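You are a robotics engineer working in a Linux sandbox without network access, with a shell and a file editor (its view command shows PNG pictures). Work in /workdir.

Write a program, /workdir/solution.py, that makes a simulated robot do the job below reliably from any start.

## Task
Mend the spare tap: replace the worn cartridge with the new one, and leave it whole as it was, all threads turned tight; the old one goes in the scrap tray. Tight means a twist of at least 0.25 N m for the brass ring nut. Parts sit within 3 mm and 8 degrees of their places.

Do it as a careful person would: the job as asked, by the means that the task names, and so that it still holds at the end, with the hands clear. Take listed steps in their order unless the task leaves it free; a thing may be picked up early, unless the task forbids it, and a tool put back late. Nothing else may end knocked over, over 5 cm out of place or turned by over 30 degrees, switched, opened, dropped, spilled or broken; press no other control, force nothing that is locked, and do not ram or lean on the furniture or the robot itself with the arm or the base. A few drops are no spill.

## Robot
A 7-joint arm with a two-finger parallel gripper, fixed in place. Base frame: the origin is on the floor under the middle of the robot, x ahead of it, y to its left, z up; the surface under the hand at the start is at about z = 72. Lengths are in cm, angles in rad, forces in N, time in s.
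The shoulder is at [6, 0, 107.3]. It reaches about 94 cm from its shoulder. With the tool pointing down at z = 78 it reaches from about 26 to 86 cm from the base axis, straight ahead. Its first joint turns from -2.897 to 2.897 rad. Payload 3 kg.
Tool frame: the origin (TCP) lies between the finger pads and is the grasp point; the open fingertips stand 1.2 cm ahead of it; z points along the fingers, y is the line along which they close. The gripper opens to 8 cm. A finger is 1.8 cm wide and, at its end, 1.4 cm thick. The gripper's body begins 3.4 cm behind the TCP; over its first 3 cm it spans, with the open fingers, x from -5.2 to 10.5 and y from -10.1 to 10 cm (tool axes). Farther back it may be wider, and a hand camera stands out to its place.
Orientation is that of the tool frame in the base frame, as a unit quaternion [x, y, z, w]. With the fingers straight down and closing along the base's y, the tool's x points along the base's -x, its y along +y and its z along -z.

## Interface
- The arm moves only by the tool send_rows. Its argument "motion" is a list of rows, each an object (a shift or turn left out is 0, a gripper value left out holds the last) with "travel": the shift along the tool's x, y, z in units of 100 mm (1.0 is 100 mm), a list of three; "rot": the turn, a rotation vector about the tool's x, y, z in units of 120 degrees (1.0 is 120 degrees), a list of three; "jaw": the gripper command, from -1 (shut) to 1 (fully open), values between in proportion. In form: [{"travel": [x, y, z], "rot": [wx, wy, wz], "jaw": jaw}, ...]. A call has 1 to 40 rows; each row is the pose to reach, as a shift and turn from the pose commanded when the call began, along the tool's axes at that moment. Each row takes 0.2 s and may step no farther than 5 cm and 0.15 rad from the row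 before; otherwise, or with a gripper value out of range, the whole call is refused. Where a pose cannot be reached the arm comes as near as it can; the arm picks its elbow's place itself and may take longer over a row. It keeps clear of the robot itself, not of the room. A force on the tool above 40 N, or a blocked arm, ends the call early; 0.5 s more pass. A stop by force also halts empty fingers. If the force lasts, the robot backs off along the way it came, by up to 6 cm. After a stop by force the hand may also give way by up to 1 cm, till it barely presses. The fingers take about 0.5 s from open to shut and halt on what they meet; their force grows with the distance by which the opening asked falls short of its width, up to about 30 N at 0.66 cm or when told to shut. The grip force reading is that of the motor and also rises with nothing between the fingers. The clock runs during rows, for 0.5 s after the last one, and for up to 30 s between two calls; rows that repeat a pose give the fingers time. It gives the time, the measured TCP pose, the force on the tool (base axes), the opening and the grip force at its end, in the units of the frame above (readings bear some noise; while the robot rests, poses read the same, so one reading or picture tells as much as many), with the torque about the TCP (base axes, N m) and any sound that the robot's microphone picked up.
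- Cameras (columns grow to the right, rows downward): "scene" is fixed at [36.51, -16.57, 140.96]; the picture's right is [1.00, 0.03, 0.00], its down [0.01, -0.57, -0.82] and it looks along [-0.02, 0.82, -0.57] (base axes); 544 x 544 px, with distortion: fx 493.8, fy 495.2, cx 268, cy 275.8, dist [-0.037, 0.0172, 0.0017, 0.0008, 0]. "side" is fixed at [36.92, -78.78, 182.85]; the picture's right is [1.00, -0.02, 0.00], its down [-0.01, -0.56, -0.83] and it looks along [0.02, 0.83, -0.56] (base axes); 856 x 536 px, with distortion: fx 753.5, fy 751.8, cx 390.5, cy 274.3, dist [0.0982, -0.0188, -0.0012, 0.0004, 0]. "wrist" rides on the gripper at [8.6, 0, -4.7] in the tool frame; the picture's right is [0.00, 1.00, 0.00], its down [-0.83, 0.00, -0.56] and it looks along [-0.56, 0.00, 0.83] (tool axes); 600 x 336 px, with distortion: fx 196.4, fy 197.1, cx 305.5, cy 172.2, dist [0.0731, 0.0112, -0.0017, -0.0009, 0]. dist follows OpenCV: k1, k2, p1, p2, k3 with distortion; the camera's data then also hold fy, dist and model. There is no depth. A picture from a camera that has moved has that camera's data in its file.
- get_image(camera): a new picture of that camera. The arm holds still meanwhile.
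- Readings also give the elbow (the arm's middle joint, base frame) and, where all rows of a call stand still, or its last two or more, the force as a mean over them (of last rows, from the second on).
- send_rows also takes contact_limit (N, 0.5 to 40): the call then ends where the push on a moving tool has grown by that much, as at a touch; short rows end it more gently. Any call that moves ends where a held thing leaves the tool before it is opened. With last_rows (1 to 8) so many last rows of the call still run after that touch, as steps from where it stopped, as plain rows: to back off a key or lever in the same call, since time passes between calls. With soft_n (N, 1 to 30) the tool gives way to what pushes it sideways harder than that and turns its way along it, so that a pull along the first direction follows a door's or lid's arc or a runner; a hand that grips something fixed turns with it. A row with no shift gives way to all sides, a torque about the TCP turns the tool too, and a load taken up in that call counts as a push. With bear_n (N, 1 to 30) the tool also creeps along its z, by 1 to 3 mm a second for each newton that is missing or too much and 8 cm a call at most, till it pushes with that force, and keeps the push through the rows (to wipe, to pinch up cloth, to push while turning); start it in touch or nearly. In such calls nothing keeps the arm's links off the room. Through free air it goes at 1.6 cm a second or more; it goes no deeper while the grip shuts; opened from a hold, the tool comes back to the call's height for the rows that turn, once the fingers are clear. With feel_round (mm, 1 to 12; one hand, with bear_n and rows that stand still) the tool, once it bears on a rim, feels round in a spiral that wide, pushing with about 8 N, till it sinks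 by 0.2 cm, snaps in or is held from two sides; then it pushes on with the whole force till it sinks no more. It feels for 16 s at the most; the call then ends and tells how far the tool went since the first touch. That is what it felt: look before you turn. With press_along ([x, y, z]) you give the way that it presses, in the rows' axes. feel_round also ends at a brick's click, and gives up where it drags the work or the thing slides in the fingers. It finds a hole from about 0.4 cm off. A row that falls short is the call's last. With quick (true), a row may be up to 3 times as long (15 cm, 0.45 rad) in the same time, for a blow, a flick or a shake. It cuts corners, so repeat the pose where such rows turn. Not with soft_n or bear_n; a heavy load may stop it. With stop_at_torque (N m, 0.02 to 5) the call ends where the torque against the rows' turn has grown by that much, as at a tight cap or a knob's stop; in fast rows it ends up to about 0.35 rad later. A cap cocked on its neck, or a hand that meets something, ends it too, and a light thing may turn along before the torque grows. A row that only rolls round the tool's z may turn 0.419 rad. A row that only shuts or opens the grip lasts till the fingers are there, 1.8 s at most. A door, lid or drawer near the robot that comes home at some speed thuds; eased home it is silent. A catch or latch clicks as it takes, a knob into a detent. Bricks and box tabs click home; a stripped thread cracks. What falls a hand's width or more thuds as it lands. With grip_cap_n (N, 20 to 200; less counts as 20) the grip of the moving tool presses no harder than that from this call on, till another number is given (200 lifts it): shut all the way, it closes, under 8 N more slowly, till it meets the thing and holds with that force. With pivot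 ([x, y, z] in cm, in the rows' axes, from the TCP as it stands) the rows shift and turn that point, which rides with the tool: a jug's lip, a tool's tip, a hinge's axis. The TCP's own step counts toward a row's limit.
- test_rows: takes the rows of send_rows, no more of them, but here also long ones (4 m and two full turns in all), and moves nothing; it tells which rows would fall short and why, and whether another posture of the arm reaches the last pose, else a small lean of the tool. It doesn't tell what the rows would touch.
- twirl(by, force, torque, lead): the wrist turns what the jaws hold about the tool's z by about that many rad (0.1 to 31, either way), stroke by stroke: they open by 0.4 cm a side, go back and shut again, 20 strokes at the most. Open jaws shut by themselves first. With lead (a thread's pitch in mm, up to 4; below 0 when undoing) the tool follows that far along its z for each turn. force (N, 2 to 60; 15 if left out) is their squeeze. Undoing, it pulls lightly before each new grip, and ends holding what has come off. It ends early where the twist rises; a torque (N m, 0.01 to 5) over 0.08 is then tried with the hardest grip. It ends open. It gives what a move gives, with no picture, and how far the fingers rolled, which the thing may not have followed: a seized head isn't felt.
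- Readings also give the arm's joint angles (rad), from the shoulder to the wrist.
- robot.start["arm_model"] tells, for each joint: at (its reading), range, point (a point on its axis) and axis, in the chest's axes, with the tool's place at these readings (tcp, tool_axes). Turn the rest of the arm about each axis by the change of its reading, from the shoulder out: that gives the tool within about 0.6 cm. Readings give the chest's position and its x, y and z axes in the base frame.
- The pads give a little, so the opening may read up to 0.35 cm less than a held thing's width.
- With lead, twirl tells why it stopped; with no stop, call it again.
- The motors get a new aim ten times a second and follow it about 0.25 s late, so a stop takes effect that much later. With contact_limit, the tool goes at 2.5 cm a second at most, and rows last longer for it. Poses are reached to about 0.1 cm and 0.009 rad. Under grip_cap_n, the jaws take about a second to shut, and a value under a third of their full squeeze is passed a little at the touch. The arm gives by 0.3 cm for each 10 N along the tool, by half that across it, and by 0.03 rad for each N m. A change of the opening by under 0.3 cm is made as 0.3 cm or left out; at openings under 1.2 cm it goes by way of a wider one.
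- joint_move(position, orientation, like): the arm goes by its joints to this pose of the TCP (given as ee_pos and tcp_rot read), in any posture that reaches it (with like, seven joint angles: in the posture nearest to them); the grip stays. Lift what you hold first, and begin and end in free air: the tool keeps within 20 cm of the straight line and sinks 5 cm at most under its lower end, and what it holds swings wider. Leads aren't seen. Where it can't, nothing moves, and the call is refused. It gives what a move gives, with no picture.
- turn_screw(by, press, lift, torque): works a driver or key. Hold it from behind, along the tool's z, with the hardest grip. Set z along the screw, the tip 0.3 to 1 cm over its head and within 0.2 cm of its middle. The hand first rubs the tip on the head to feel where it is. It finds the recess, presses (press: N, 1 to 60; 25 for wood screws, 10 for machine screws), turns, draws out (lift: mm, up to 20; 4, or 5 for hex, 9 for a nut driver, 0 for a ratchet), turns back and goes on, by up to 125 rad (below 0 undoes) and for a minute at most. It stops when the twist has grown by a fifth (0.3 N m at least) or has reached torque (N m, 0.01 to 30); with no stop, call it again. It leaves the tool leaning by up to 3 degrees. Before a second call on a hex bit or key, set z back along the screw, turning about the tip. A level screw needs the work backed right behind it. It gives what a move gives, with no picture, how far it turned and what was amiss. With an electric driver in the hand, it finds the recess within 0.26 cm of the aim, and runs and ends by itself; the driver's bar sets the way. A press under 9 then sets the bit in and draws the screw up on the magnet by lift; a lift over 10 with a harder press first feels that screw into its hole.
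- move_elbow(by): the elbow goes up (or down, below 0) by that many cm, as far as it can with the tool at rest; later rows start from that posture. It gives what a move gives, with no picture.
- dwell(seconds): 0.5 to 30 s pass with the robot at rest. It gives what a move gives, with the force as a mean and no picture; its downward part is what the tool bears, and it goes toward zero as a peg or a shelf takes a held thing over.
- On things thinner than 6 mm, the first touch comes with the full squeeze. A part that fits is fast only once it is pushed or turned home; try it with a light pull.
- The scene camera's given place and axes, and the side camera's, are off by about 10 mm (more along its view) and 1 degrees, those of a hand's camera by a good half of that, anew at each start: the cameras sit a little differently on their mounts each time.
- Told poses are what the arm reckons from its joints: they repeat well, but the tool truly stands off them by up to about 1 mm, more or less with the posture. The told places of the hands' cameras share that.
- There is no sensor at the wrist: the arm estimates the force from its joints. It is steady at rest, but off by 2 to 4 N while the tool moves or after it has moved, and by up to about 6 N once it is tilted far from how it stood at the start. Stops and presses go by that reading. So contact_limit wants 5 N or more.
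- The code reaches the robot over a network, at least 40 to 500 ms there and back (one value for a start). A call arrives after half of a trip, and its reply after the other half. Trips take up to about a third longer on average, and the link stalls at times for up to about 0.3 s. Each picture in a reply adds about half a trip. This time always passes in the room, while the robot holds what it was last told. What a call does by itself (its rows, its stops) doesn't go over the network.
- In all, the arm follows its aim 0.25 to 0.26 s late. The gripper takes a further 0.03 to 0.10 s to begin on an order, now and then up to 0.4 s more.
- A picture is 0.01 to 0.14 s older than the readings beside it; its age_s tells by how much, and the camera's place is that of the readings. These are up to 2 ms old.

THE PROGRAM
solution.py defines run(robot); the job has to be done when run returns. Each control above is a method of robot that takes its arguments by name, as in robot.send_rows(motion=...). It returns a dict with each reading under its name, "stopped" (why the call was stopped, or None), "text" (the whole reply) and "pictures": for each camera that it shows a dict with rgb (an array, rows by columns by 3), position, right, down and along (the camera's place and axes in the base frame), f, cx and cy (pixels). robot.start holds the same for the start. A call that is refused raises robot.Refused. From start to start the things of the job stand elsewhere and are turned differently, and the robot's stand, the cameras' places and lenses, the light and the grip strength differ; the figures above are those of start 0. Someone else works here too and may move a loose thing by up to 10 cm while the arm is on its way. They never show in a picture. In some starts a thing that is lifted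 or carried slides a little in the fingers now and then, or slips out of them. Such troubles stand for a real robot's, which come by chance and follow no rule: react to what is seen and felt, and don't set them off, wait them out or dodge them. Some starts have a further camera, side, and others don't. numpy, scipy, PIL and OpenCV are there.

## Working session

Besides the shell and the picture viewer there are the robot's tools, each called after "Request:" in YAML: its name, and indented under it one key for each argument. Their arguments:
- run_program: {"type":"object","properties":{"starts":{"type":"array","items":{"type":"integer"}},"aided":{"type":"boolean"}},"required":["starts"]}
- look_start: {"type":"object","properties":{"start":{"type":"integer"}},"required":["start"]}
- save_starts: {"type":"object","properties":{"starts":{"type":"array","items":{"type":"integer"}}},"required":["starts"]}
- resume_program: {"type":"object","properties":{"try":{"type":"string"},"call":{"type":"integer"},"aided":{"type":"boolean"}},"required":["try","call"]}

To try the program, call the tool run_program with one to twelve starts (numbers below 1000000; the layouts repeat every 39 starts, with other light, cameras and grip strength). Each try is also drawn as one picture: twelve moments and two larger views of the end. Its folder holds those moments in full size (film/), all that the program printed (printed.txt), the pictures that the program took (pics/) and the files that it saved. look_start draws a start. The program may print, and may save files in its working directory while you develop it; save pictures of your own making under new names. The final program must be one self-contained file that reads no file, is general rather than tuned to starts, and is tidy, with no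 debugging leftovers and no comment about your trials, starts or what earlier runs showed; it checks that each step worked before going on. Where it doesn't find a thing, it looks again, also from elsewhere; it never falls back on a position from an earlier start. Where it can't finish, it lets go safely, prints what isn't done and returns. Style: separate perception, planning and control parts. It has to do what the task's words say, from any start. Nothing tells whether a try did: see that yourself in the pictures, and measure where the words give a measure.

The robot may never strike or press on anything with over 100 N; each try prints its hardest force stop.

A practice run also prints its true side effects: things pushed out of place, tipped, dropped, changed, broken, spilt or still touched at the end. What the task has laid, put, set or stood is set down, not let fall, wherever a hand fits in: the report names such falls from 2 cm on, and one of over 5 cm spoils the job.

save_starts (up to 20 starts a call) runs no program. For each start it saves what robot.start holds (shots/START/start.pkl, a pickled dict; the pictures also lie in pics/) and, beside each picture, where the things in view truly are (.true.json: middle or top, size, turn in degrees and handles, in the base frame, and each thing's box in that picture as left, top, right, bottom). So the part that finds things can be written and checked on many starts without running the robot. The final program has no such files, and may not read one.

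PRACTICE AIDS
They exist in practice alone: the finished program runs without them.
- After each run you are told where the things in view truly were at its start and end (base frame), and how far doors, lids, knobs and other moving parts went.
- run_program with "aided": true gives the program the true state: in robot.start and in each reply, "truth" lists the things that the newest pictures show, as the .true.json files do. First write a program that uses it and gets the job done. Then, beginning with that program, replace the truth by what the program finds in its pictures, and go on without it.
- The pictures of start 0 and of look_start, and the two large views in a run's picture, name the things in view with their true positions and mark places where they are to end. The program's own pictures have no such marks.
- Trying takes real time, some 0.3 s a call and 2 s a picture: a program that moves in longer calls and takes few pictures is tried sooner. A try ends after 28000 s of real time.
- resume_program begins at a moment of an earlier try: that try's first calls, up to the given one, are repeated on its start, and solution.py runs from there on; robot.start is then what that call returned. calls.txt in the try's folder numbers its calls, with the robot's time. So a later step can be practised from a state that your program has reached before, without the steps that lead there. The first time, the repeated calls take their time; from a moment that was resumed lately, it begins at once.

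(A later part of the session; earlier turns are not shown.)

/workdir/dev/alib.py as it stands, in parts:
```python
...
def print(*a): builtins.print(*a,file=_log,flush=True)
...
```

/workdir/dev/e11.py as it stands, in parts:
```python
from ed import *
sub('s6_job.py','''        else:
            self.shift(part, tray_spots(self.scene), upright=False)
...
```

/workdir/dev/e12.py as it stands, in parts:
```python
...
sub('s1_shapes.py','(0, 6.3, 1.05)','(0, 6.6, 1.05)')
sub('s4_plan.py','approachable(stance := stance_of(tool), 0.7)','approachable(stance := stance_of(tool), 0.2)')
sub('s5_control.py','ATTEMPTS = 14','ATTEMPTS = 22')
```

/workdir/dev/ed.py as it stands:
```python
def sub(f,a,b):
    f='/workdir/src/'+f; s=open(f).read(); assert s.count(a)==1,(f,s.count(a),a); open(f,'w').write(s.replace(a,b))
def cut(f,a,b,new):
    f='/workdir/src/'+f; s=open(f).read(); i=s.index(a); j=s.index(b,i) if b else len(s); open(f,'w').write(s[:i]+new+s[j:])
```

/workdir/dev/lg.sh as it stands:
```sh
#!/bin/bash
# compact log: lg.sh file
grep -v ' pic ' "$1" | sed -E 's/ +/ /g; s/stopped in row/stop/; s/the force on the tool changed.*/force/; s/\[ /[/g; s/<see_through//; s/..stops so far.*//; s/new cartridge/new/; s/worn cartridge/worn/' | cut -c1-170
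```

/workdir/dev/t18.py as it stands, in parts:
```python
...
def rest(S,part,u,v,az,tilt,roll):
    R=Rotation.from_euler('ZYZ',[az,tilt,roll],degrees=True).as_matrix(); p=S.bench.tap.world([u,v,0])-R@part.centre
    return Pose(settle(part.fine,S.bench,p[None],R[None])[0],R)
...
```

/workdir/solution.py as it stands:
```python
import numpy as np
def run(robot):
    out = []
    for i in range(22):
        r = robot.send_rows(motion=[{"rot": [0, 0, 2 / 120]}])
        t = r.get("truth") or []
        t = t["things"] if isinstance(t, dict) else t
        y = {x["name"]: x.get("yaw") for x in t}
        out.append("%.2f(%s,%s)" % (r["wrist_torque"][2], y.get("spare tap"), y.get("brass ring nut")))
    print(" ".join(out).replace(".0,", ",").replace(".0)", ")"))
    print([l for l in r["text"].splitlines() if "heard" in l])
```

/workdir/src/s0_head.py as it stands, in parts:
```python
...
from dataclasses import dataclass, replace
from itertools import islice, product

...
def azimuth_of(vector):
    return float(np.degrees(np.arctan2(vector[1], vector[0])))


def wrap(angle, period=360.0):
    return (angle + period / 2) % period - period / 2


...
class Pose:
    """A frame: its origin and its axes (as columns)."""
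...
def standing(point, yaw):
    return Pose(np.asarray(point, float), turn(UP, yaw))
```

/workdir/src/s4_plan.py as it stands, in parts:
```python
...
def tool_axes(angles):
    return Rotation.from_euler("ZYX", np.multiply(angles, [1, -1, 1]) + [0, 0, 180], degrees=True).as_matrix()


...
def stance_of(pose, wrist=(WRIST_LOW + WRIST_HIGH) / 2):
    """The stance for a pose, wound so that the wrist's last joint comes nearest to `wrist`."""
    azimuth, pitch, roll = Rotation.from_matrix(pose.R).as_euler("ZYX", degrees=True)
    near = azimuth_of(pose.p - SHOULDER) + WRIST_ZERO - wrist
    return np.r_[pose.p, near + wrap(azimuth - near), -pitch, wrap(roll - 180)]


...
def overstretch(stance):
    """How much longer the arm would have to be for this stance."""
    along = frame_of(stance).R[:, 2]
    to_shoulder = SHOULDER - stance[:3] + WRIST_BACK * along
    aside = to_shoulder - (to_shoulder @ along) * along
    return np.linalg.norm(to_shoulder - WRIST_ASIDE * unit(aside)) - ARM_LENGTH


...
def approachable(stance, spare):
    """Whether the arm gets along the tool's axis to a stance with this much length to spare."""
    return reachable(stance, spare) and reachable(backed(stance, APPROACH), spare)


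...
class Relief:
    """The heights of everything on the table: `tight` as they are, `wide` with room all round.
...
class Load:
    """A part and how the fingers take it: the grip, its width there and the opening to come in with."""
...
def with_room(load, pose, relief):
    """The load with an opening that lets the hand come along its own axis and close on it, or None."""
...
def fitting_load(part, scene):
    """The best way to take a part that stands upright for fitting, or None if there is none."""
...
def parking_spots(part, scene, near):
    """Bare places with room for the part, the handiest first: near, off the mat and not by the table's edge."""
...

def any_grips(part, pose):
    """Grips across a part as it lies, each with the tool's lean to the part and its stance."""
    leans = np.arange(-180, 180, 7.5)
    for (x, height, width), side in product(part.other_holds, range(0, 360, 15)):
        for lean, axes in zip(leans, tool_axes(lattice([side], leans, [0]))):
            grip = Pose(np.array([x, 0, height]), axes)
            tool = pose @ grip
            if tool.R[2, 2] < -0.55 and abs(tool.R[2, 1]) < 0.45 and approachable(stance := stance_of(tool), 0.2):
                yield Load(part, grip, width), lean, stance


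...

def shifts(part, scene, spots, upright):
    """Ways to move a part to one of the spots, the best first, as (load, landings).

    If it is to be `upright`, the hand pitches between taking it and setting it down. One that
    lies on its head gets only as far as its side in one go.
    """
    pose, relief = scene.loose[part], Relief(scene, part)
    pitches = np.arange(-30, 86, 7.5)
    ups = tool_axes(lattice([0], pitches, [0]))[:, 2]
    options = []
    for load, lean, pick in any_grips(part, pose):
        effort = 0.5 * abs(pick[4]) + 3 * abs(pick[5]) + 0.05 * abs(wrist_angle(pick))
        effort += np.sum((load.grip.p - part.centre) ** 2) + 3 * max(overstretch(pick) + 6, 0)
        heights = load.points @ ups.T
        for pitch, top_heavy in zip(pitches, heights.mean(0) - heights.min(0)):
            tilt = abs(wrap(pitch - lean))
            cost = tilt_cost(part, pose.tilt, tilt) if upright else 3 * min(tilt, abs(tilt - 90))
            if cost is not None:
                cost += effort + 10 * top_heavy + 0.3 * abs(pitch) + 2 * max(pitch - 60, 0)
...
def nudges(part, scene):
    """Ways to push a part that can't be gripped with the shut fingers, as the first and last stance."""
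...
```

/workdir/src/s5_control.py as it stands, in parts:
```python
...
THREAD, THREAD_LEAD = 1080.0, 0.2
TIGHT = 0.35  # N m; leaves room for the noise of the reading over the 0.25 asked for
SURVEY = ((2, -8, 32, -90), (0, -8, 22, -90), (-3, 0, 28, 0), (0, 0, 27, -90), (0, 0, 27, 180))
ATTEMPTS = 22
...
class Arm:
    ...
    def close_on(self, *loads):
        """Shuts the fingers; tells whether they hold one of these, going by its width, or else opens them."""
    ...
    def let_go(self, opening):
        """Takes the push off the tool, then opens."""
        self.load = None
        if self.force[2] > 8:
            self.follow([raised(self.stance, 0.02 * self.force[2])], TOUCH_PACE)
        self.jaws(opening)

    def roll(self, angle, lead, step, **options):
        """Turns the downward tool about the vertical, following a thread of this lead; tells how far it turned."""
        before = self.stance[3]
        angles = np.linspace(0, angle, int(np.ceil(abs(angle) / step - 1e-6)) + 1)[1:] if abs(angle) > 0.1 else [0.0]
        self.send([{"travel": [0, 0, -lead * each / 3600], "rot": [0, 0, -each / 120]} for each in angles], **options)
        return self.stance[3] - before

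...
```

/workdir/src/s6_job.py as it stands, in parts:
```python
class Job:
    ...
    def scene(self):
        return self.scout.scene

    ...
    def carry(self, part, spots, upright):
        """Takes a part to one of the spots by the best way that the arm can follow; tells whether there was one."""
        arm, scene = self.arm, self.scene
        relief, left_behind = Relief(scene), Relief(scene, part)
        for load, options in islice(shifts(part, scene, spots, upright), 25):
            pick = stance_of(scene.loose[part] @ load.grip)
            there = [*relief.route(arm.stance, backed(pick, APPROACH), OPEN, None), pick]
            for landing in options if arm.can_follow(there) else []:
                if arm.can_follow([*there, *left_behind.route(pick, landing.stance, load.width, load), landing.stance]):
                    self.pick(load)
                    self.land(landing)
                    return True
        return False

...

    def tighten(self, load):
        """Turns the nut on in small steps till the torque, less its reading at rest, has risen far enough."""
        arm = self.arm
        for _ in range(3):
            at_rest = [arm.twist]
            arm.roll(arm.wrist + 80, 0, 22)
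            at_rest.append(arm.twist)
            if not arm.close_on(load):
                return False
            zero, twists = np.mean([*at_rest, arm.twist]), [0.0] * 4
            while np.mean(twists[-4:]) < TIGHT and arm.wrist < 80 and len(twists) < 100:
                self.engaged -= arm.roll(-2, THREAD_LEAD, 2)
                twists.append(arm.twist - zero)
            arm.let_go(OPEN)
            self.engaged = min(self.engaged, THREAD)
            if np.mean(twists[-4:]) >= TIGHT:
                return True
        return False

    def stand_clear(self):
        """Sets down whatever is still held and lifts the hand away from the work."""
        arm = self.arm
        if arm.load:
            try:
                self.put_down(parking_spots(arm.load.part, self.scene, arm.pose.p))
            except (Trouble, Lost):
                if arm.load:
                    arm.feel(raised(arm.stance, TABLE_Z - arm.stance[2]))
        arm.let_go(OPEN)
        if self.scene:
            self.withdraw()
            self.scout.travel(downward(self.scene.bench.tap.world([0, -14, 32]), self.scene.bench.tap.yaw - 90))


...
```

```bash
cd /workdir/dev && cat > e13.py <<'EOF'
from ed import *
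cut('s6_job.py','    def tighten(self, load):','    def stand_clear(self):','''    def tighten(self, load):
        """Turns the nut on in small steps, watching the torque against its reading at rest."""
        arm = self.arm
        for _ in range(3):
            at_rest = [arm.twist]
            arm.roll(arm.wrist + 80, 0, 22)
            at_rest.append(arm.twist)
            if not arm.close_on(load):
                return False
            zero, peak = np.mean([*at_rest, arm.twist]), 0.0
            for _ in range(80):
                before = arm.twist
                self.engaged = min(self.engaged - arm.roll(-2, THREAD_LEAD, 2), THREAD)
                peak = max(peak, (before + arm.twist) / 2 - zero)
                if peak >= TORQUE_SOUGHT:
                    break
            arm.let_go(OPEN)
            if peak >= TORQUE_ENOUGH:
                return True
        return False

''')
sub('s5_control.py','TIGHT = 0.35  # N m; leaves room for the noise of the reading over the 0.25 asked for\n',
 'TORQUE_SOUGHT, TORQUE_ENOUGH = 0.55, 0.42  # N m; both leave room for noise over the 0.25 asked for\n')
EOF
python e13.py; cat > t32.py <<'EOF'
from t18 import *
rng=np.random.default_rng(1)
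TAPS=[[51.3,64],[47.7,67.5],[54.8,60.5],[58.3,56.9],[40.7,67.5],[44.2,64]]
def ways(S):
    P=S.loose[NEW]
    if fitting_load(NEW,S): return 'f'
    if next(shifts(NEW,S,parking_spots(NEW,S,P.p),True),None): return 's'
    if next(nudges(NEW,S),None): return 'n'
    G=list(any_grips(NEW,P))
    return '.' if not G else 'X'
for tap in TAPS[:3]:
    S=scene(tap); T=S.bench.tap; print(tap)
    for v in (10,8,6,4,2):
        row=''
        for u in (-23,-21,-19,-17,-15,-13,-11,-9):
            S.loose[NEW]=T@standing([u,v,0],rng.uniform(0,360)); row+=ways(S)+' '
        print('%3d'%v,row)
EOF
OMP_NUM_THREADS=1 timeout 550 python t32.py
```

```text
[51.3, 64]
 10 . . . . . . . . 
  8 . . . . s s X X 
  6 . . s s s s X X 
  4 s s s s s s s X 
  2 s s s s s s s s 
[47.7, 67.5]
 10 . . . . . . . . 
  8 . . . . . . . X 
  6 . . . . s s X X 
  4 . . s s s s X X 
  2 s s s s s s s s 
[54.8, 60.5]
 10 . . . . . s X X 
  8 . . s s s s X X 
  6 s s s s s s s X 
  4 s s s s s s s s 
  2 s s s s s s s s 
```

```bash
cd /workdir/dev && cat > t33.py <<'EOF'
from t18 import *
def best(S,sides,leans):
    P=S.loose[NEW]; relief=Relief(S,NEW); out=[]
    for (x,h,w) in NEW.other_holds[1:]:
        for side in sides:
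            for lean in leans:
                grip=Pose(np.array([x,0,h]),tool_axes([side,lean,0])); st=stance_of(P@grip)
                if overstretch(st)<-0.2 and approachable(st,0.2):
                    ok=with_room(Load(NEW,grip,w),P,relief)
                    if ok: out.append((h,round(wrap(st[3]-azimuth_of(P.p-SHOULDER))),round(st[4])))
    return out
for tap,uvs in (([51.3,64],((-11,4.3),(-9,4),(-11,6),(-9,6),(-11,8))),([47.7,67.5],((-11,4),(-9,4),(-11,6))),([54.8,60.5],((-9,6),(-11,8)))):
    S=scene(tap); T=S.bench.tap
    for u,v in uvs:
        S.loose[NEW]=T@standing([u,v,0],0); o=best(S,np.arange(0,360,4),np.arange(-40,76,4))
        print(tap,u,v,len(o),o[::max(len(o)//5,1)])
EOF
OMP_NUM_THREADS=1 timeout 550 python t33.py
```

```text
[51.3, 64] -11 4.3 38 [(5.2, -55, 40), (6.6, -59, 56), (6.6, -55, 52), (6.6, -51, 56), (6.6, -47, 68), (6.6, -163, -20)]
[51.3, 64] -9 4 24 [(6.6, -61, 40), (6.6, -61, 56), (6.6, -61, 72), (6.6, -57, 60), (6.6, -53, 56), (6.6, -53, 72)]
[51.3, 64] -11 6 9 [(6.6, -50, 60), (6.6, -50, 64), (6.6, -50, 68), (6.6, -50, 72), (6.6, -46, 68), (6.6, -46, 72), (6.6, -174, -24), (6.6, -170, -24), (6.6, -166, -24)]
[51.3, 64] -9 6 0 []
[51.3, 64] -11 8 0 []
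[47.7, 67.5] -11 4 14 [(6.6, -54, 52), (6.6, -54, 60), (6.6, -54, 68), (6.6, -50, 60), (6.6, -50, 68), (6.6, -46, 64), (6.6, -46, 72)]
[47.7, 67.5] -9 4 6 [(6.6, -57, 56), (6.6, -57, 60), (6.6, -57, 64), (6.6, -57, 68), (6.6, -53, 68), (6.6, -53, 72)]
[47.7, 67.5] -11 6 0 []
[54.8, 60.5] -9 6 9 [(6.6, -58, 56), (6.6, -58, 60), (6.6, -58, 64), (6.6, -58, 68), (6.6, -58, 72), (6.6, -54, 68), (6.6, -54, 72), (6.6, -170, -20), (6.6, -166, -20)]
[54.8, 60.5] -11 8 18 [(5.2, -43, 48), (6.6, -47, 60), (6.6, -47, 72), (6.6, -43, 60), (6.6, -43, 72), (6.6, -175, -28)]
```

```bash
cd /workdir/dev && cat > e14.py <<'EOF'
from ed import *
sub('s4_plan.py','''def any_grips(part, pose):
    """Grips across a part as it lies, each with the tool's lean to the part and its stance."""
''','''def any_grips(part, pose, sides):
    """Grips across a part as it lies, from these sides of it, each with the tool's lean to the part and its stance."""
''')
sub('s4_plan.py','product(part.other_holds, range(0, 360, 15)):','product(part.other_holds, sides):')
sub('s4_plan.py','tool.R[2, 2] < -0.55','tool.R[2, 2] < -0.35')
sub('s4_plan.py','def shifts(part, scene, spots, upright):','def shifts(part, scene, spots, upright, sides):')
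sub('s4_plan.py','in any_grips(part, pose):','in any_grips(part, pose, sides):')
sub('s6_job.py','''        for load, options in islice(shifts(part, scene, spots, upright), 25):
''','''        ways = (islice(shifts(part, scene, spots, upright, range(0, 360, step)), 20) for step in (15, 4))
        for load, options in chain.from_iterable(ways):
''')
sub('s0_head.py','from itertools import islice, product','from itertools import chain, islice, product')
EOF
python e14.py; sed -i "s/if next(shifts(NEW,S,parking_spots(NEW,S,P.p),True),None): return 's'/if next(shifts(NEW,S,parking_spots(NEW,S,P.p),True,range(0,360,15)),None): return 's'\n    t0=time.time()\n    if next(shifts(NEW,S,parking_spots(NEW,S,P.p),True,range(0,360,4)),None): return 'F%.0f'%(time.time()-t0)/; s/any_grips(NEW,P)/any_grips(NEW,P,range(0,360,15))/; s/(-23,-21,-19,-17,-15,-13,-11,-9)/(-19,-17,-15,-13,-11,-9)/; s/(10,8,6,4,2)/(10,8,6,4)/" t32.py; OMP_NUM_THREADS=1 timeout 550 python t32.py
```

```text
[51.3, 64]
 10 . . . . . . 
  8 . . s s X X 
  6 s s s s F2 s 
  4 s s s s s s 
[47.7, 67.5]
 10 . . . . . . 
  8 . . . . . X 
  6 . . s F1 X X 
  4 s s s s s F3 
[54.8, 60.5]
 10 . . . F1 s X 
  8 s s s s s X 
  6 s s s s s F2 
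  4 s s s s s s 
```

```bash
cd /workdir && dev/build.sh && python dev/unused.py; dev/build.sh proxy.py; wc -l solution.py; cat dev/build.sh; cat dev/tz.sh; cat dev/sm.sh
```

```text
def run
1629 lines
1710 solution.py
#!/bin/bash
# build.sh [extra dev files]
cd /workdir; cat src/s*.py > solution.py; for f in "$@"; do cat dev/$f >> solution.py; done
#!/bin/bash
# torque readings while tightening
for r in "$@"; do echo -n "$r: "; grep -E 'tighten|twirl<' $r/log.txt | python3 -c "
import sys,re
out=[]
for l in sys.stdin:
    m=re.search(r'Tz (-?[\d.]+)',l); q=re.search(r'q7 (-?\d+)',l); w=re.search(r' w ([\d.]+)',l)
    if 'twirl<' in l: out.append('TW'+re.search(r'rolled: (-?[\d.]+)',l).group(1))
    elif 'close_on' in l: out.append('| grip(%s q%s)'%(m.group(1),q.group(1)))
    elif 'let_go' in l: out.append('open(%s)'%m.group(1))
    elif ' n40 ' in l: out.append('stop(q%s %s)'%(q.group(1),m.group(1)))
    elif ' n1 ' in l and m: out.append(m.group(1).replace('0.','.'))
print(' '.join(out))"; grep -E '## measure_tap' $r/log.txt | sed -E 's/.*yaw (-?[0-9.]+).*/\1/' | tr '\n' ' '; echo; done
#!/bin/bash
# summary of unusual events in runs
for r in "$@"; do echo "=== $r  $(grep -c Done $r/printed.txt) done; $(grep -v Done $r/printed.txt | head -3 | cut -c1-150)"; /workdir/dev/lg.sh $r/log.txt | grep -E 'LOST|DROP|## locate|left the tool|False [0-9]|Traceback|Error|out of reach|passed its limit|^ [0-9]+ t[0-9]+ insert<' | grep -v 'install LOST\|set_aside LOST\|scrap LOST' | cut -c1-150; done
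```

Request:
run_program:
  starts: [124,125,126,127,128,129,130,131,132,133,134,135]

```text
start 124: the program ran to its end; ended at 490 s after 196 calls; force stops 0; side effects: none; picture: runs/046_start124/film.png
truly, at the start (base frame, cm): new cartridge middle [38.8, 58.7, 76.5], turned 113.0 degrees; chrome dome middle [51.3, 49.9, 85.5], turned -45.0 degrees; chrome lever middle [54.1, 47.0, 89.0], turned -45.0 degrees; scrap tray top [62.2, 30.4, 73.4], turned -45.0 degrees
truly, at the end (base frame, cm): new cartridge middle [51.1, 49.8, 85.7], turned -45.0 degrees; chrome dome middle [51.2, 49.8, 85.5], turned -46.0 degrees; chrome lever middle [54.1, 47.0, 89.0], turned -44.0 degrees; worn cartridge middle [62.2, 30.4, 76.9], turned 0.0 degrees; scrap tray top [62.2, 30.4, 73.4], turned -45.0 degrees; spare tap middle [54.9, 46.1, 79.3], turned -45.0 degrees; green work board middle [52.7, 48.4, 72.5], turned -45.0 degrees; scrap tray middle [62.2, 30.4, 74.1], turned -45.0 degrees
Done: take off the lever
Done: take off the dome
Done: take off the ring nut
Done: put the worn cartridge in the scrap tray
Done: fit the new cartridge
Done: fit the ring nut
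Done: fit the dome
Done: fit the lever

start 125: the program ran to its end; ended at 455 s after 222 calls; force stops 0; side effects: none; picture: runs/046_start125/film.png
truly, at the start (base frame, cm): new cartridge middle [34.3, 54.0, 76.5], turned -5.0 degrees; chrome dome middle [47.7, 46.3, 85.5], turned -45.0 degrees; chrome lever middle [50.6, 43.4, 89.0], turned -45.0 degrees; scrap tray top [58.7, 26.9, 73.4], turned -45.0 degrees
truly, at the end (base frame, cm): new cartridge middle [47.6, 46.3, 85.7], turned -45.0 degrees; chrome dome middle [47.7, 46.4, 85.5], turned -53.0 degrees; chrome lever middle [50.6, 43.5, 89.0], turned -44.0 degrees; worn cartridge middle [58.8, 26.9, 76.9], turned 0.0 degrees; scrap tray top [58.7, 26.9, 73.4], turned -45.0 degrees; spare tap middle [51.4, 42.7, 79.3], turned -45.0 degrees; green work board middle [49.2, 44.9, 72.5], turned -45.0 degrees; scrap tray middle [58.7, 26.9, 74.1], turned -45.0 degrees
Done: take off the lever
Done: take off the dome
Done: take off the ring nut
Done: put the worn cartridge in the scrap tray
Done: fit the new cartridge
Done: fit the ring nut
Done: fit the dome
Done: fit the lever

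start 126: the program ran to its end; ended at 472 s after 217 calls; force stops 0; side effects: none; picture: runs/046_start126/film.png
truly, at the start (base frame, cm): new cartridge middle [28.7, 63.0, 76.5], turned -17.0 degrees; chrome dome middle [40.7, 53.4, 85.5], turned -45.0 degrees; chrome lever middle [43.5, 50.5, 89.0], turned -45.0 degrees; scrap tray top [51.6, 33.9, 73.4], turned -45.0 degrees
truly, at the end (base frame, cm): new cartridge middle [40.6, 53.4, 85.7], turned -45.0 degrees; chrome dome middle [40.6, 53.4, 85.5], turned -52.0 degrees; chrome lever middle [43.8, 50.9, 89.0], turned -38.0 degrees; worn cartridge middle [51.7, 33.9, 76.9], turned 0.0 degrees; scrap tray top [51.6, 33.9, 73.4], turned -45.0 degrees; spare tap middle [44.3, 49.7, 79.3], turned -45.0 degrees; green work board middle [42.1, 52.0, 72.5], turned -45.0 degrees; scrap tray middle [51.6, 33.9, 74.1], turned -45.0 degrees
Done: take off the lever
Done: take off the dome
Done: take off the ring nut
Done: put the worn cartridge in the scrap tray
Done: fit the new cartridge
Done: fit the ring nut
Done: fit the dome
Done: fit the lever

start 127: the program ran to its end; ended at 601 s after 279 calls; force stops 0; side effects: none; picture: runs/046_start127/film.png
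truly, at the start (base frame, cm): new cartridge middle [44.9, 64.6, 76.5], turned -5.0 degrees; chrome dome middle [58.3, 56.9, 85.5], turned -45.0 degrees; chrome lever middle [61.2, 54.0, 89.0], turned -45.0 degrees; scrap tray top [69.3, 37.5, 73.4], turned -45.0 degrees; scrap tray middle [69.3, 37.5, 74.1], turned -45.0 degrees
truly, at the end (base frame, cm): new cartridge middle [58.3, 57.0, 85.7], turned -46.0 degrees; chrome dome middle [58.3, 57.1, 85.5], turned -71.0 degrees; chrome lever middle [61.2, 54.2, 89.0], turned -45.0 degrees; worn cartridge middle [69.5, 37.5, 76.9], turned 0.0 degrees; scrap tray top [69.3, 37.5, 73.4], turned -45.0 degrees; spare tap middle [62.0, 53.3, 79.3], turned -45.0 degrees; green work board middle [59.8, 55.5, 72.5], turned -45.0 degrees; scrap tray middle [69.3, 37.5, 74.1], turned -45.0 degrees
Done: take off the lever
Done: take off the dome
Done: take off the ring nut
Done: put the worn cartridge in the scrap tray
Done: fit the new cartridge
Done: fit the ring nut
Done: fit the dome
Done: fit the lever

start 128: the program ran to its end; ended at 561 s after 236 calls; force stops 0; side effects: none; picture: runs/046_start128/film.png
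truly, at the start (base frame, cm): new cartridge middle [32.5, 72.8, 76.5], turned 130.0 degrees; chrome dome middle [44.2, 64.0, 85.5], turned -45.0 degrees; chrome lever middle [47.1, 61.1, 89.0], turned -45.0 degrees; scrap tray top [55.2, 44.5, 73.4], turned -45.0 degrees
truly, at the end (base frame, cm): new cartridge middle [44.1, 64.0, 85.7], turned -45.0 degrees; chrome dome middle [44.1, 64.0, 85.5], turned -45.0 degrees; chrome lever middle [47.0, 61.1, 89.0], turned -46.0 degrees; worn cartridge middle [55.3, 44.6, 76.9], turned 0.0 degrees; scrap tray top [55.1, 44.5, 73.4], turned -45.0 degrees; spare tap middle [47.8, 60.3, 79.3], turned -45.0 degrees; green work board middle [45.6, 62.6, 72.5], turned -45.0 degrees; scrap tray middle [55.1, 44.5, 74.1], turned -45.0 degrees
Done: take off the lever
Done: take off the dome
Done: take off the ring nut
Done: put the worn cartridge in the scrap tray
Done: fit the new cartridge
Done: fit the ring nut
Done: fit the dome
Done: fit the lever

start 129: the program ran to its end; ended at 458 s after 200 calls; force stops 0; side effects: none; picture: runs/046_start129/film.png
truly, at the start (base frame, cm): new cartridge middle [26.0, 72.7, 76.5], turned -3.0 degrees; chrome dome middle [40.7, 60.5, 85.5], turned -45.0 degrees; chrome lever middle [43.5, 57.6, 89.0], turned -45.0 degrees; scrap tray top [51.6, 41.0, 73.4], turned -45.0 degrees; spare tap middle [44.4, 56.7, 79.3], turned -45.0 degrees; green work board middle [42.1, 59.0, 72.5], turned -45.0 degrees
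truly, at the end (base frame, cm): new cartridge middle [40.6, 60.5, 85.7], turned -45.0 degrees; chrome dome middle [40.6, 60.5, 85.5], turned -54.0 degrees; chrome lever middle [43.6, 57.7, 89.0], turned -44.0 degrees; worn cartridge middle [51.5, 41.2, 76.9], turned 0.0 degrees; scrap tray top [51.6, 41.0, 73.4], turned -45.0 degrees; spare tap middle [44.3, 56.8, 79.3], turned -45.0 degrees; green work board middle [42.1, 59.1, 72.5], turned -45.0 degrees; scrap tray middle [51.6, 41.0, 74.1], turned -45.0 degrees
Done: take off the lever
Done: take off the dome
Done: take off the ring nut
Done: put the worn cartridge in the scrap tray
Done: fit the new cartridge
Done: fit the ring nut
Done: fit the dome
Done: fit the lever

start 130: the program ran to its end; ended at 595 s after 255 calls; force stops 0; side effects: none; picture: runs/046_start130/film.png
truly, at the start (base frame, cm): new cartridge middle [38.1, 67.2, 76.5], turned 118.0 degrees; chrome dome middle [51.3, 56.9, 85.5], turned -45.0 degrees; chrome lever middle [54.1, 54.0, 89.0], turned -45.0 degrees; scrap tray top [62.2, 37.5, 73.4], turned -45.0 degrees
truly, at the end (base frame, cm): new cartridge middle [51.2, 56.9, 85.7], turned -45.0 degrees; chrome dome middle [51.2, 57.0, 85.5], turned -45.0 degrees; chrome lever middle [54.1, 54.1, 89.0], turned -45.0 degrees; worn cartridge middle [62.1, 37.4, 76.9], turned 0.0 degrees; scrap tray top [62.2, 37.5, 73.4], turned -45.0 degrees; spare tap middle [54.9, 53.2, 79.3], turned -45.0 degrees; green work board middle [52.7, 55.5, 72.5], turned -45.0 degrees; scrap tray middle [62.2, 37.5, 74.1], turned -45.0 degrees
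Done: take off the lever
Done: take off the dome
Done: take off the ring nut
Done: put the worn cartridge in the scrap tray
Done: fit the new cartridge
Done: fit the ring nut
Done: fit the dome
Done: fit the lever

start 131: the program ran to its end; ended at 504 s after 248 calls; force stops 0; side effects: none; picture: runs/046_start131/film.png
truly, at the start (base frame, cm): new cartridge middle [25.8, 78.6, 76.5], turned -149.0 degrees; chrome dome middle [40.7, 67.5, 85.5], turned -45.0 degrees; chrome lever middle [43.5, 64.7, 89.0], turned -45.0 degrees; scrap tray top [51.6, 48.1, 73.4], turned -45.0 degrees
truly, at the end (base frame, cm): new cartridge middle [40.4, 67.4, 85.7], turned -45.0 degrees; chrome dome middle [40.4, 67.5, 85.5], turned -45.0 degrees; chrome lever middle [43.3, 64.7, 89.0], turned -44.0 degrees; worn cartridge middle [51.4, 47.8, 76.9], turned 0.0 degrees; scrap tray top [51.6, 48.1, 73.4], turned -45.0 degrees; spare tap middle [44.1, 63.8, 79.3], turned -45.0 degrees; green work board middle [42.1, 66.1, 72.5], turned -45.0 degrees; scrap tray middle [51.6, 48.1, 74.1], turned -45.0 degrees
Done: take off the lever
Done: take off the dome
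Done: take off the ring nut
Done: put the worn cartridge in the scrap tray
Done: fit the new cartridge
Done: fit the ring nut
Done: fit the dome
Done: fit the lever

start 132: the program ran to its end; ended at 555 s after 228 calls; force stops 0; side effects: none; picture: runs/046_start132/film.png
truly, at the start (base frame, cm): new cartridge middle [34.3, 68.1, 76.5], turned -5.0 degrees; chrome dome middle [47.7, 60.5, 85.5], turned -45.0 degrees; chrome lever middle [50.6, 57.6, 89.0], turned -45.0 degrees; scrap tray top [58.7, 41.0, 73.4], turned -45.0 degrees; scrap tray middle [58.7, 41.0, 74.1], turned -45.0 degrees
truly, at the end (base frame, cm): new cartridge middle [47.5, 60.4, 85.7], turned -46.0 degrees; chrome dome middle [47.7, 60.5, 85.5], turned -46.0 degrees; chrome lever middle [50.5, 57.6, 89.0], turned -45.0 degrees; worn cartridge middle [58.4, 40.8, 76.9], turned 0.0 degrees; scrap tray top [58.7, 41.0, 73.4], turned -45.0 degrees; spare tap middle [51.3, 56.8, 79.3], turned -46.0 degrees; green work board middle [49.1, 59.0, 72.5], turned -45.0 degrees; scrap tray middle [58.7, 41.0, 74.1], turned -45.0 degrees
Done: take off the lever
Done: take off the dome
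Done: take off the ring nut
Done: put the worn cartridge in the scrap tray
Done: fit the new cartridge
Done: fit the ring nut
Done: fit the dome
Done: fit the lever

start 133: the program ran to its end; ended at 417 s after 206 calls; force stops 0; side effects: none; picture: runs/046_start133/film.png
truly, at the start (base frame, cm): new cartridge middle [30.7, 71.7, 76.5], turned -5.0 degrees; chrome dome middle [44.2, 64.0, 85.5], turned -45.0 degrees; chrome lever middle [47.1, 61.1, 89.0], turned -45.0 degrees; scrap tray top [55.2, 44.5, 73.4], turned -45.0 degrees
truly, at the end (base frame, cm): new cartridge middle [44.0, 64.0, 85.7], turned -46.0 degrees; chrome dome middle [44.1, 64.0, 85.5], turned -46.0 degrees; chrome lever middle [47.0, 61.1, 89.0], turned -46.0 degrees; worn cartridge middle [55.0, 44.3, 76.9], turned 0.0 degrees; scrap tray top [55.1, 44.6, 73.4], turned -45.0 degrees; spare tap middle [47.8, 60.3, 79.3], turned -45.0 degrees; green work board middle [45.6, 62.6, 72.5], turned -45.0 degrees; scrap tray middle [55.1, 44.6, 74.1], turned -45.0 degrees
Done: take off the lever
Done: take off the dome
Done: take off the ring nut
Done: put the worn cartridge in the scrap tray
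Done: fit the new cartridge
Done: fit the ring nut
Done: fit the dome
Done: fit the lever

start 134: the program ran to its end; ended at 471 s after 193 calls; force stops 0; side effects: none; picture: runs/046_start134/film.png
truly, at the start (base frame, cm): new cartridge middle [44.9, 64.6, 76.5], turned -5.0 degrees; chrome dome middle [58.3, 56.9, 85.5], turned -45.0 degrees; chrome lever middle [61.2, 54.0, 89.0], turned -45.0 degrees; scrap tray top [69.3, 37.5, 73.4], turned -45.0 degrees
truly, at the end (base frame, cm): new cartridge middle [58.3, 57.0, 85.7], turned -46.0 degrees; chrome dome middle [58.3, 57.0, 85.5], turned -45.0 degrees; chrome lever middle [61.2, 54.1, 89.0], turned -46.0 degrees; worn cartridge middle [69.3, 37.5, 76.9], turned 0.0 degrees; scrap tray top [69.3, 37.5, 73.4], turned -45.0 degrees; spare tap middle [62.0, 53.3, 79.3], turned -46.0 degrees; green work board middle [59.8, 55.5, 72.5], turned -45.0 degrees; scrap tray middle [69.3, 37.5, 74.1], turned -45.0 degrees
Done: take off the lever
Done: take off the dome
Done: take off the ring nut
Done: put the worn cartridge in the scrap tray
Done: fit the new cartridge
Done: fit the ring nut
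Done: fit the dome
Done: fit the lever

start 135: the program ran to its end; ended at 198 s after 90 calls; force stops 0; side effects: none; picture: runs/046_start135/film.png
truly, at the start (base frame, cm): new cartridge middle [41.4, 68.1, 76.5], turned -5.0 degrees; chrome dome middle [54.8, 60.5, 85.5], turned -45.0 degrees; chrome lever middle [57.7, 57.6, 89.0], turned -45.0 degrees; scrap tray top [65.8, 41.0, 73.4], turned -45.0 degrees; scrap tray middle [65.8, 41.0, 74.1], turned -45.0 degrees
truly, at the end (base frame, cm): new cartridge middle [41.4, 68.2, 76.5], turned -5.0 degrees; brass ring nut middle [56.9, 31.1, 73.0], turned -2.0 degrees; chrome dome middle [33.2, 54.5, 73.3], turned -46.0 degrees; chrome lever middle [44.1, 43.8, 74.2], turned -45.0 degrees; worn cartridge middle [55.0, 60.7, 85.7], turned -10.0 degrees; scrap tray top [65.8, 41.0, 73.4], turned -45.0 degrees; spare tap middle [60.2, 59.8, 79.3], turned -9.0 degrees; green work board middle [56.2, 59.1, 72.5], turned -45.0 degrees; scrap tray middle [65.8, 41.0, 74.1], turned -45.0 degrees
Done: take off the lever
Done: take off the dome
Done: take off the ring nut
Stopped: the tap could not be measured. Not done: put the worn cartridge in the scrap tray; fit the new cartridge; fit the ring nut; fit the dome; fit the lever
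```

```bash
cd /workdir && dev/lg.sh runs/046_start135/log.txt | cut -c1-200 | tail -70
```

```text
 28 t63 feel<take_off<set_aside n7 [-0.01 -0.02 86.11] [225 0 0] q3 11 q7 10 F[1 0 -2] w 7.98 
 29 t65 jaws<close_on<take_off n3 [-0.02 -0.02 86.11] [225 0 0] q3 11 q7 10 F[2 0 -3] w 5.43 ['heard: pop']
 30 t66 pull_free<take_off<set_aside n5 [-0.04 0. 87.01] [225 0 0] q3 11 q7 10 F[0 0 -4] w 5.43 
 31 t72 travel<land<put_down n24 [-11.1 -19.39 76.24] [225 0 0] q3 11 q7 28 F[0 1 -2] w 5.43 
 32 t75 feel<land<put_down n10 [-10.98 -19.43 73.89] [225 0 0] q3 10 q7 29 F[0 0 2] w 5.43 stop 8: force
 33 t76 jaws<let_go<land n3 [-10.98 -19.43 73.89] [225 0 0] q3 10 q7 29 F[0 1 1] w 8.00 
 34 t78 withdraw<land<put_down n5 [-11.05 -19.5 80.92] [225 0 0] q3 12 q7 28 F[-1 0 -2] w 8.00 
 ## find_again support 10.4 moved [-0.1 0.03 0.01]
 ## confirm dome at [-11.02 -19.47 -1. ] yaw -135 tilt 0 0.4s
 ## set_aside ======== dome True 1.2s
 36 t82 travel<measure_tap<take_off n12 [-0.03 0.15 95.93] [225 0 0] q3 12 q7 9 F[-1 1 -2] w 8.00 
 ## measure_tap tap [54.8 60.68 73. ] yaw -44.8 0.2s
 38 t86 travel<take_off<set_aside n15 [0.03 -0.05 89.85] [140 0 0] q3 -1 q7 91 F[-1 1 -2] w 8.00 
 39 t88 feel<take_off<set_aside n6 [-0.06 0.03 85.98] [140 0 0] q3 -1 q7 91 F[0 1 0] w 8.00 
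 40 t90 jaws<close_on<take_off n3 [-0.09 -0.12 85.97] [140 0 0] q3 -1 q7 91 F[-4 -4 1] w 4.81 
 41 t95 roll<unscrew<take_off n20 [0.09 0.02 86.14] [430 0 0] q3 40 q7 -185 F[0 -3 -2] w 4.80 Tz -0.08 
 42 t96 jaws<let_go<unscrew n3 [-0.05 0.07 86.14] [430 0 0] q3 40 q7 -185 F[1 0 -2] w 6.50 Tz -0.30 
 43 t100 roll<unscrew<take_off n14 [-0.03 0.01 86.13] [137 0 0] q3 -2 q7 94 F[-1 1 -1] w 6.50 Tz -0.25 
 44 t101 jaws<close_on<unscrew n3 [-0.08 -0.1 86.14] [137 0 0] q3 -2 q7 94 F[-6 -5 1] w 4.69 Tz -0.02 
 45 t106 roll<unscrew<take_off n20 [0.07 0.07 86.28] [427 0 0] q3 39 q7 -182 F[1 0 -2] w 4.69 Tz 0.03 
 46 t107 jaws<let_go<unscrew n3 [-0.02 0.02 86.28] [427 0 0] q3 39 q7 -181 F[0 -2 0] w 6.49 Tz -0.13 
 47 t111 roll<unscrew<take_off n14 [-0.08 -0.02 86.29] [136 0 0] q3 -3 q7 94 F[-2 1 -2] w 6.49 Tz -0.20 
 48 t112 jaws<close_on<unscrew n3 [-0.08 -0.07 86.27] [136 0 0] q3 -2 q7 94 F[-6 -4 -1] w 4.81 Tz -0.15 
 49 t117 roll<unscrew<take_off n20 [0.05 0.09 86.45] [426 0 0] q3 39 q7 -181 F[2 1 0] w 4.80 Tz -0.09 
 50 t119 jaws<let_go<unscrew n3 [-0.03 0. 86.44] [426 0 0] q3 39 q7 -181 F[-1 0 -1] w 6.50 Tz 0.08 
 51 t122 roll<unscrew<take_off n14 [-0.08 0.02 86.43] [136 0 0] q3 -3 q7 94 F[0 1 -1] w 6.50 Tz -0.05 
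 52 t124 jaws<close_on<unscrew n3 [-0.11 -0.03 86.42] [136 0 0] q3 -3 q7 94 F[-2 0 -1] w 4.82 Tz -0.16 
 53 t128 roll<unscrew<take_off n20 [0.02 0.08 86.56] [426 0 0] q3 39 q7 -181 F[2 1 -2] w 4.82 Tz 0.07 
 54 t131 feel<unscrew<take_off n10 [0.02 0.04 87.13] [426 0 0] q3 39 q7 -181 F[0 1 -2] w 4.82 Tz -0.18 stop 8: force
 55 t132 unscrew<take_off<set_aside n3 [0.02 0.08 86.51] [426 0 0] q3 39 q7 -181 F[1 2 0] w 4.82 Tz -0.15 
 56 t133 jaws<let_go<unscrew n3 [-0.05 0.02 86.51] [426 0 0] q3 39 q7 -181 F[-1 0 0] w 6.53 Tz -0.10 
 57 t137 roll<unscrew<take_off n14 [-0.08 0.06 86.56] [136 0 0] q3 -5 q7 94 F[-1 0 -3] w 6.53 Tz -0.10 
 58 t138 jaws<close_on<unscrew n3 [-0.11 -0.06 86.54] [136 0 0] q3 -5 q7 93 F[-5 -3 -2] w 4.69 Tz -0.24 
 59 t139 roll<unscrew<take_off n20 [-0.06 -0.1 86.49] [143 0 0] q3 -3 q7 87 F[-3 -2 -1] w 4.81 Tz -0.14 stop 2: the torque grew by the amount asked; the c 
 60 t141 feel<unscrew<take_off n10 [-0.06 -0.1 86.49] [143 0 0] q3 -3 q7 87 F[-1 -1 -2] w 4.81 Tz -0.13 stop 6: force
 61 t142 unscrew<take_off<set_aside n2 [-0.06 -0.1 86.49] [143 0 0] q3 -3 q7 87 F[-2 -4 -2] w 4.81 Tz -0.11 
 62 t143 roll<unscrew<take_off n20 [-0.01 -0.11 86.49] [156 0 0] q3 -1 q7 74 F[-1 -1 -1] w 4.81 Tz -0.15 stop 3: the torque grew by the amount asked; the c 
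 63 t145 feel<unscrew<take_off n10 [-0.01 -0.11 86.49] [156 0 0] q3 -1 q7 74 F[-2 -2 -1] w 4.81 Tz -0.14 stop 6: force
 64 t146 unscrew<take_off<set_aside n2 [-0.01 -0.11 86.49] [156 0 0] q3 -1 q7 74 F[-2 -2 -1] w 4.81 Tz -0.13 
 65 t147 roll<unscrew<take_off n19 [0.14 -0.03 86.5 ] [171 0 0] q3 1 q7 61 F[4 2 -1] w 4.68 Tz -0.04 stop 3: the torque grew by the amount asked; the c 
 66 t149 feel<unscrew<take_off n10 [0.04 -0.17 86.5 ] [171 0 0] q3 1 q7 61 F[-1 -2 0] w 4.68 Tz -0.02 stop 7: force
 67 t150 unscrew<take_off<set_aside n2 [0.04 -0.16 86.5 ] [170 0 0] q3 1 q7 61 F[-3 -2 0] w 4.68 Tz 0.12 
 68 t152 roll<unscrew<take_off n18 [0.14 0.03 86.5 ] [183 0 0] q3 3 q7 50 F[3 2 -1] w 4.68 Tz -0.24 stop 3: the torque grew by the amount asked; the c 
 69 t154 feel<unscrew<take_off n10 [0.14 0.02 86.5 ] [183 0 0] q3 3 q7 50 F[3 -1 -1] w 4.68 Tz -0.15 stop 7: force
 70 t155 unscrew<take_off<set_aside n2 [0.14 0.02 86.5 ] [183 0 0] q3 3 q7 50 F[4 1 -2] w 4.68 Tz -0.15 
 71 t156 roll<unscrew<take_off n17 [0.16 -0.09 86.48] [193 0 0] q3 5 q7 40 F[0 -2 -3] w 4.69 Tz -0.19 stop 3: the torque grew by the amount asked; the c 
 72 t158 feel<unscrew<take_off n10 [0.16 -0.09 86.48] [193 0 0] q3 5 q7 40 F[0 -1 -3] w 4.68 Tz -0.18 stop 6: force
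 73 t159 unscrew<take_off<set_aside n2 [0.16 -0.09 86.48] [193 0 0] q3 5 q7 40 F[1 0 -3] w 4.68 Tz -0.18 
 74 t163 roll<unscrew<take_off n16 [0.11 0.2 86.81] [433 1 0] q3 39 q7 -188 F[4 8 0] w 4.68 Tz -0.12 
 75 t165 feel<unscrew<take_off n10 [0.21 -0.05 87.47] [433 0 0] q3 39 q7 -188 F[0 0 -2] w 4.68 Tz -0.11 
 76 t172 travel<land<put_down n26 [10.59 -9.48 83.9 ] [290 0 0] q3 17 q7 -58 F[1 1 -2] w 4.68 
 77 t178 travel<land<put_down n26 [21.92 -19.52 76.11] [135 0 0] q3 -12 q7 66 F[0 1 0] w 4.68 
 78 t180 feel<land<put_down n11 [21.97 -19.49 73.58] [135 0 0] q3 -11 q7 65 F[-1 -1 1] w 4.68 stop 9: force
 79 t181 jaws<let_go<land n3 [21.97 -19.49 73.59] [135 0 0] q3 -11 q7 65 F[-1 -2 0] w 7.98 
 80 t183 withdraw<land<put_down n5 [21.98 -19.55 80.59] [135 0 0] q3 -14 q7 67 F[0 0 -1] w 7.98 
 ## find_again support 11.4 moved [0.28 -0.06 0.01]
 ## confirm ring nut at [21.99 -19.55 -1. ] yaw 135 tilt 0 0.3s
 ## set_aside ======== ring nut True 1.4s
 82 t188 travel<measure_tray<scrap n19 [16.55 -9.03 98.04] [225 0 0] q3 -5 q7 -8 F[0 0 -2] w 7.98 
 84 t191 travel<measure_tap<take_off n7 [0. 0.02 95.98] [225 0 0] q3 -1 q7 6 F[0 0 -2] w 7.98 
 86 t193 travel<measure_tap<take_off n5 [0.09 -8.04 100.03] [225 0 0] q3 -0 q7 6 F[1 -1 0] w 7.98 
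 88 t195 jaws<let_go<stand_clear n3 [0.09 -8.02 100.01] [225 0 0] q3 -0 q7 6 F[0 -1 0] w 7.98 
 89 t197 withdraw<stand_clear<run n5 [0.05 -8. 107.04] [225 0 0] q3 0 q7 7 F[1 0 -2] w 7.98 
 90 t198 travel<stand_clear<run n4 [0.02 -14.05 104.96] [225 0 0] q3 1 q7 7 F[-1 0 -2] w 7.98 
None
None
None
None
None
None
```

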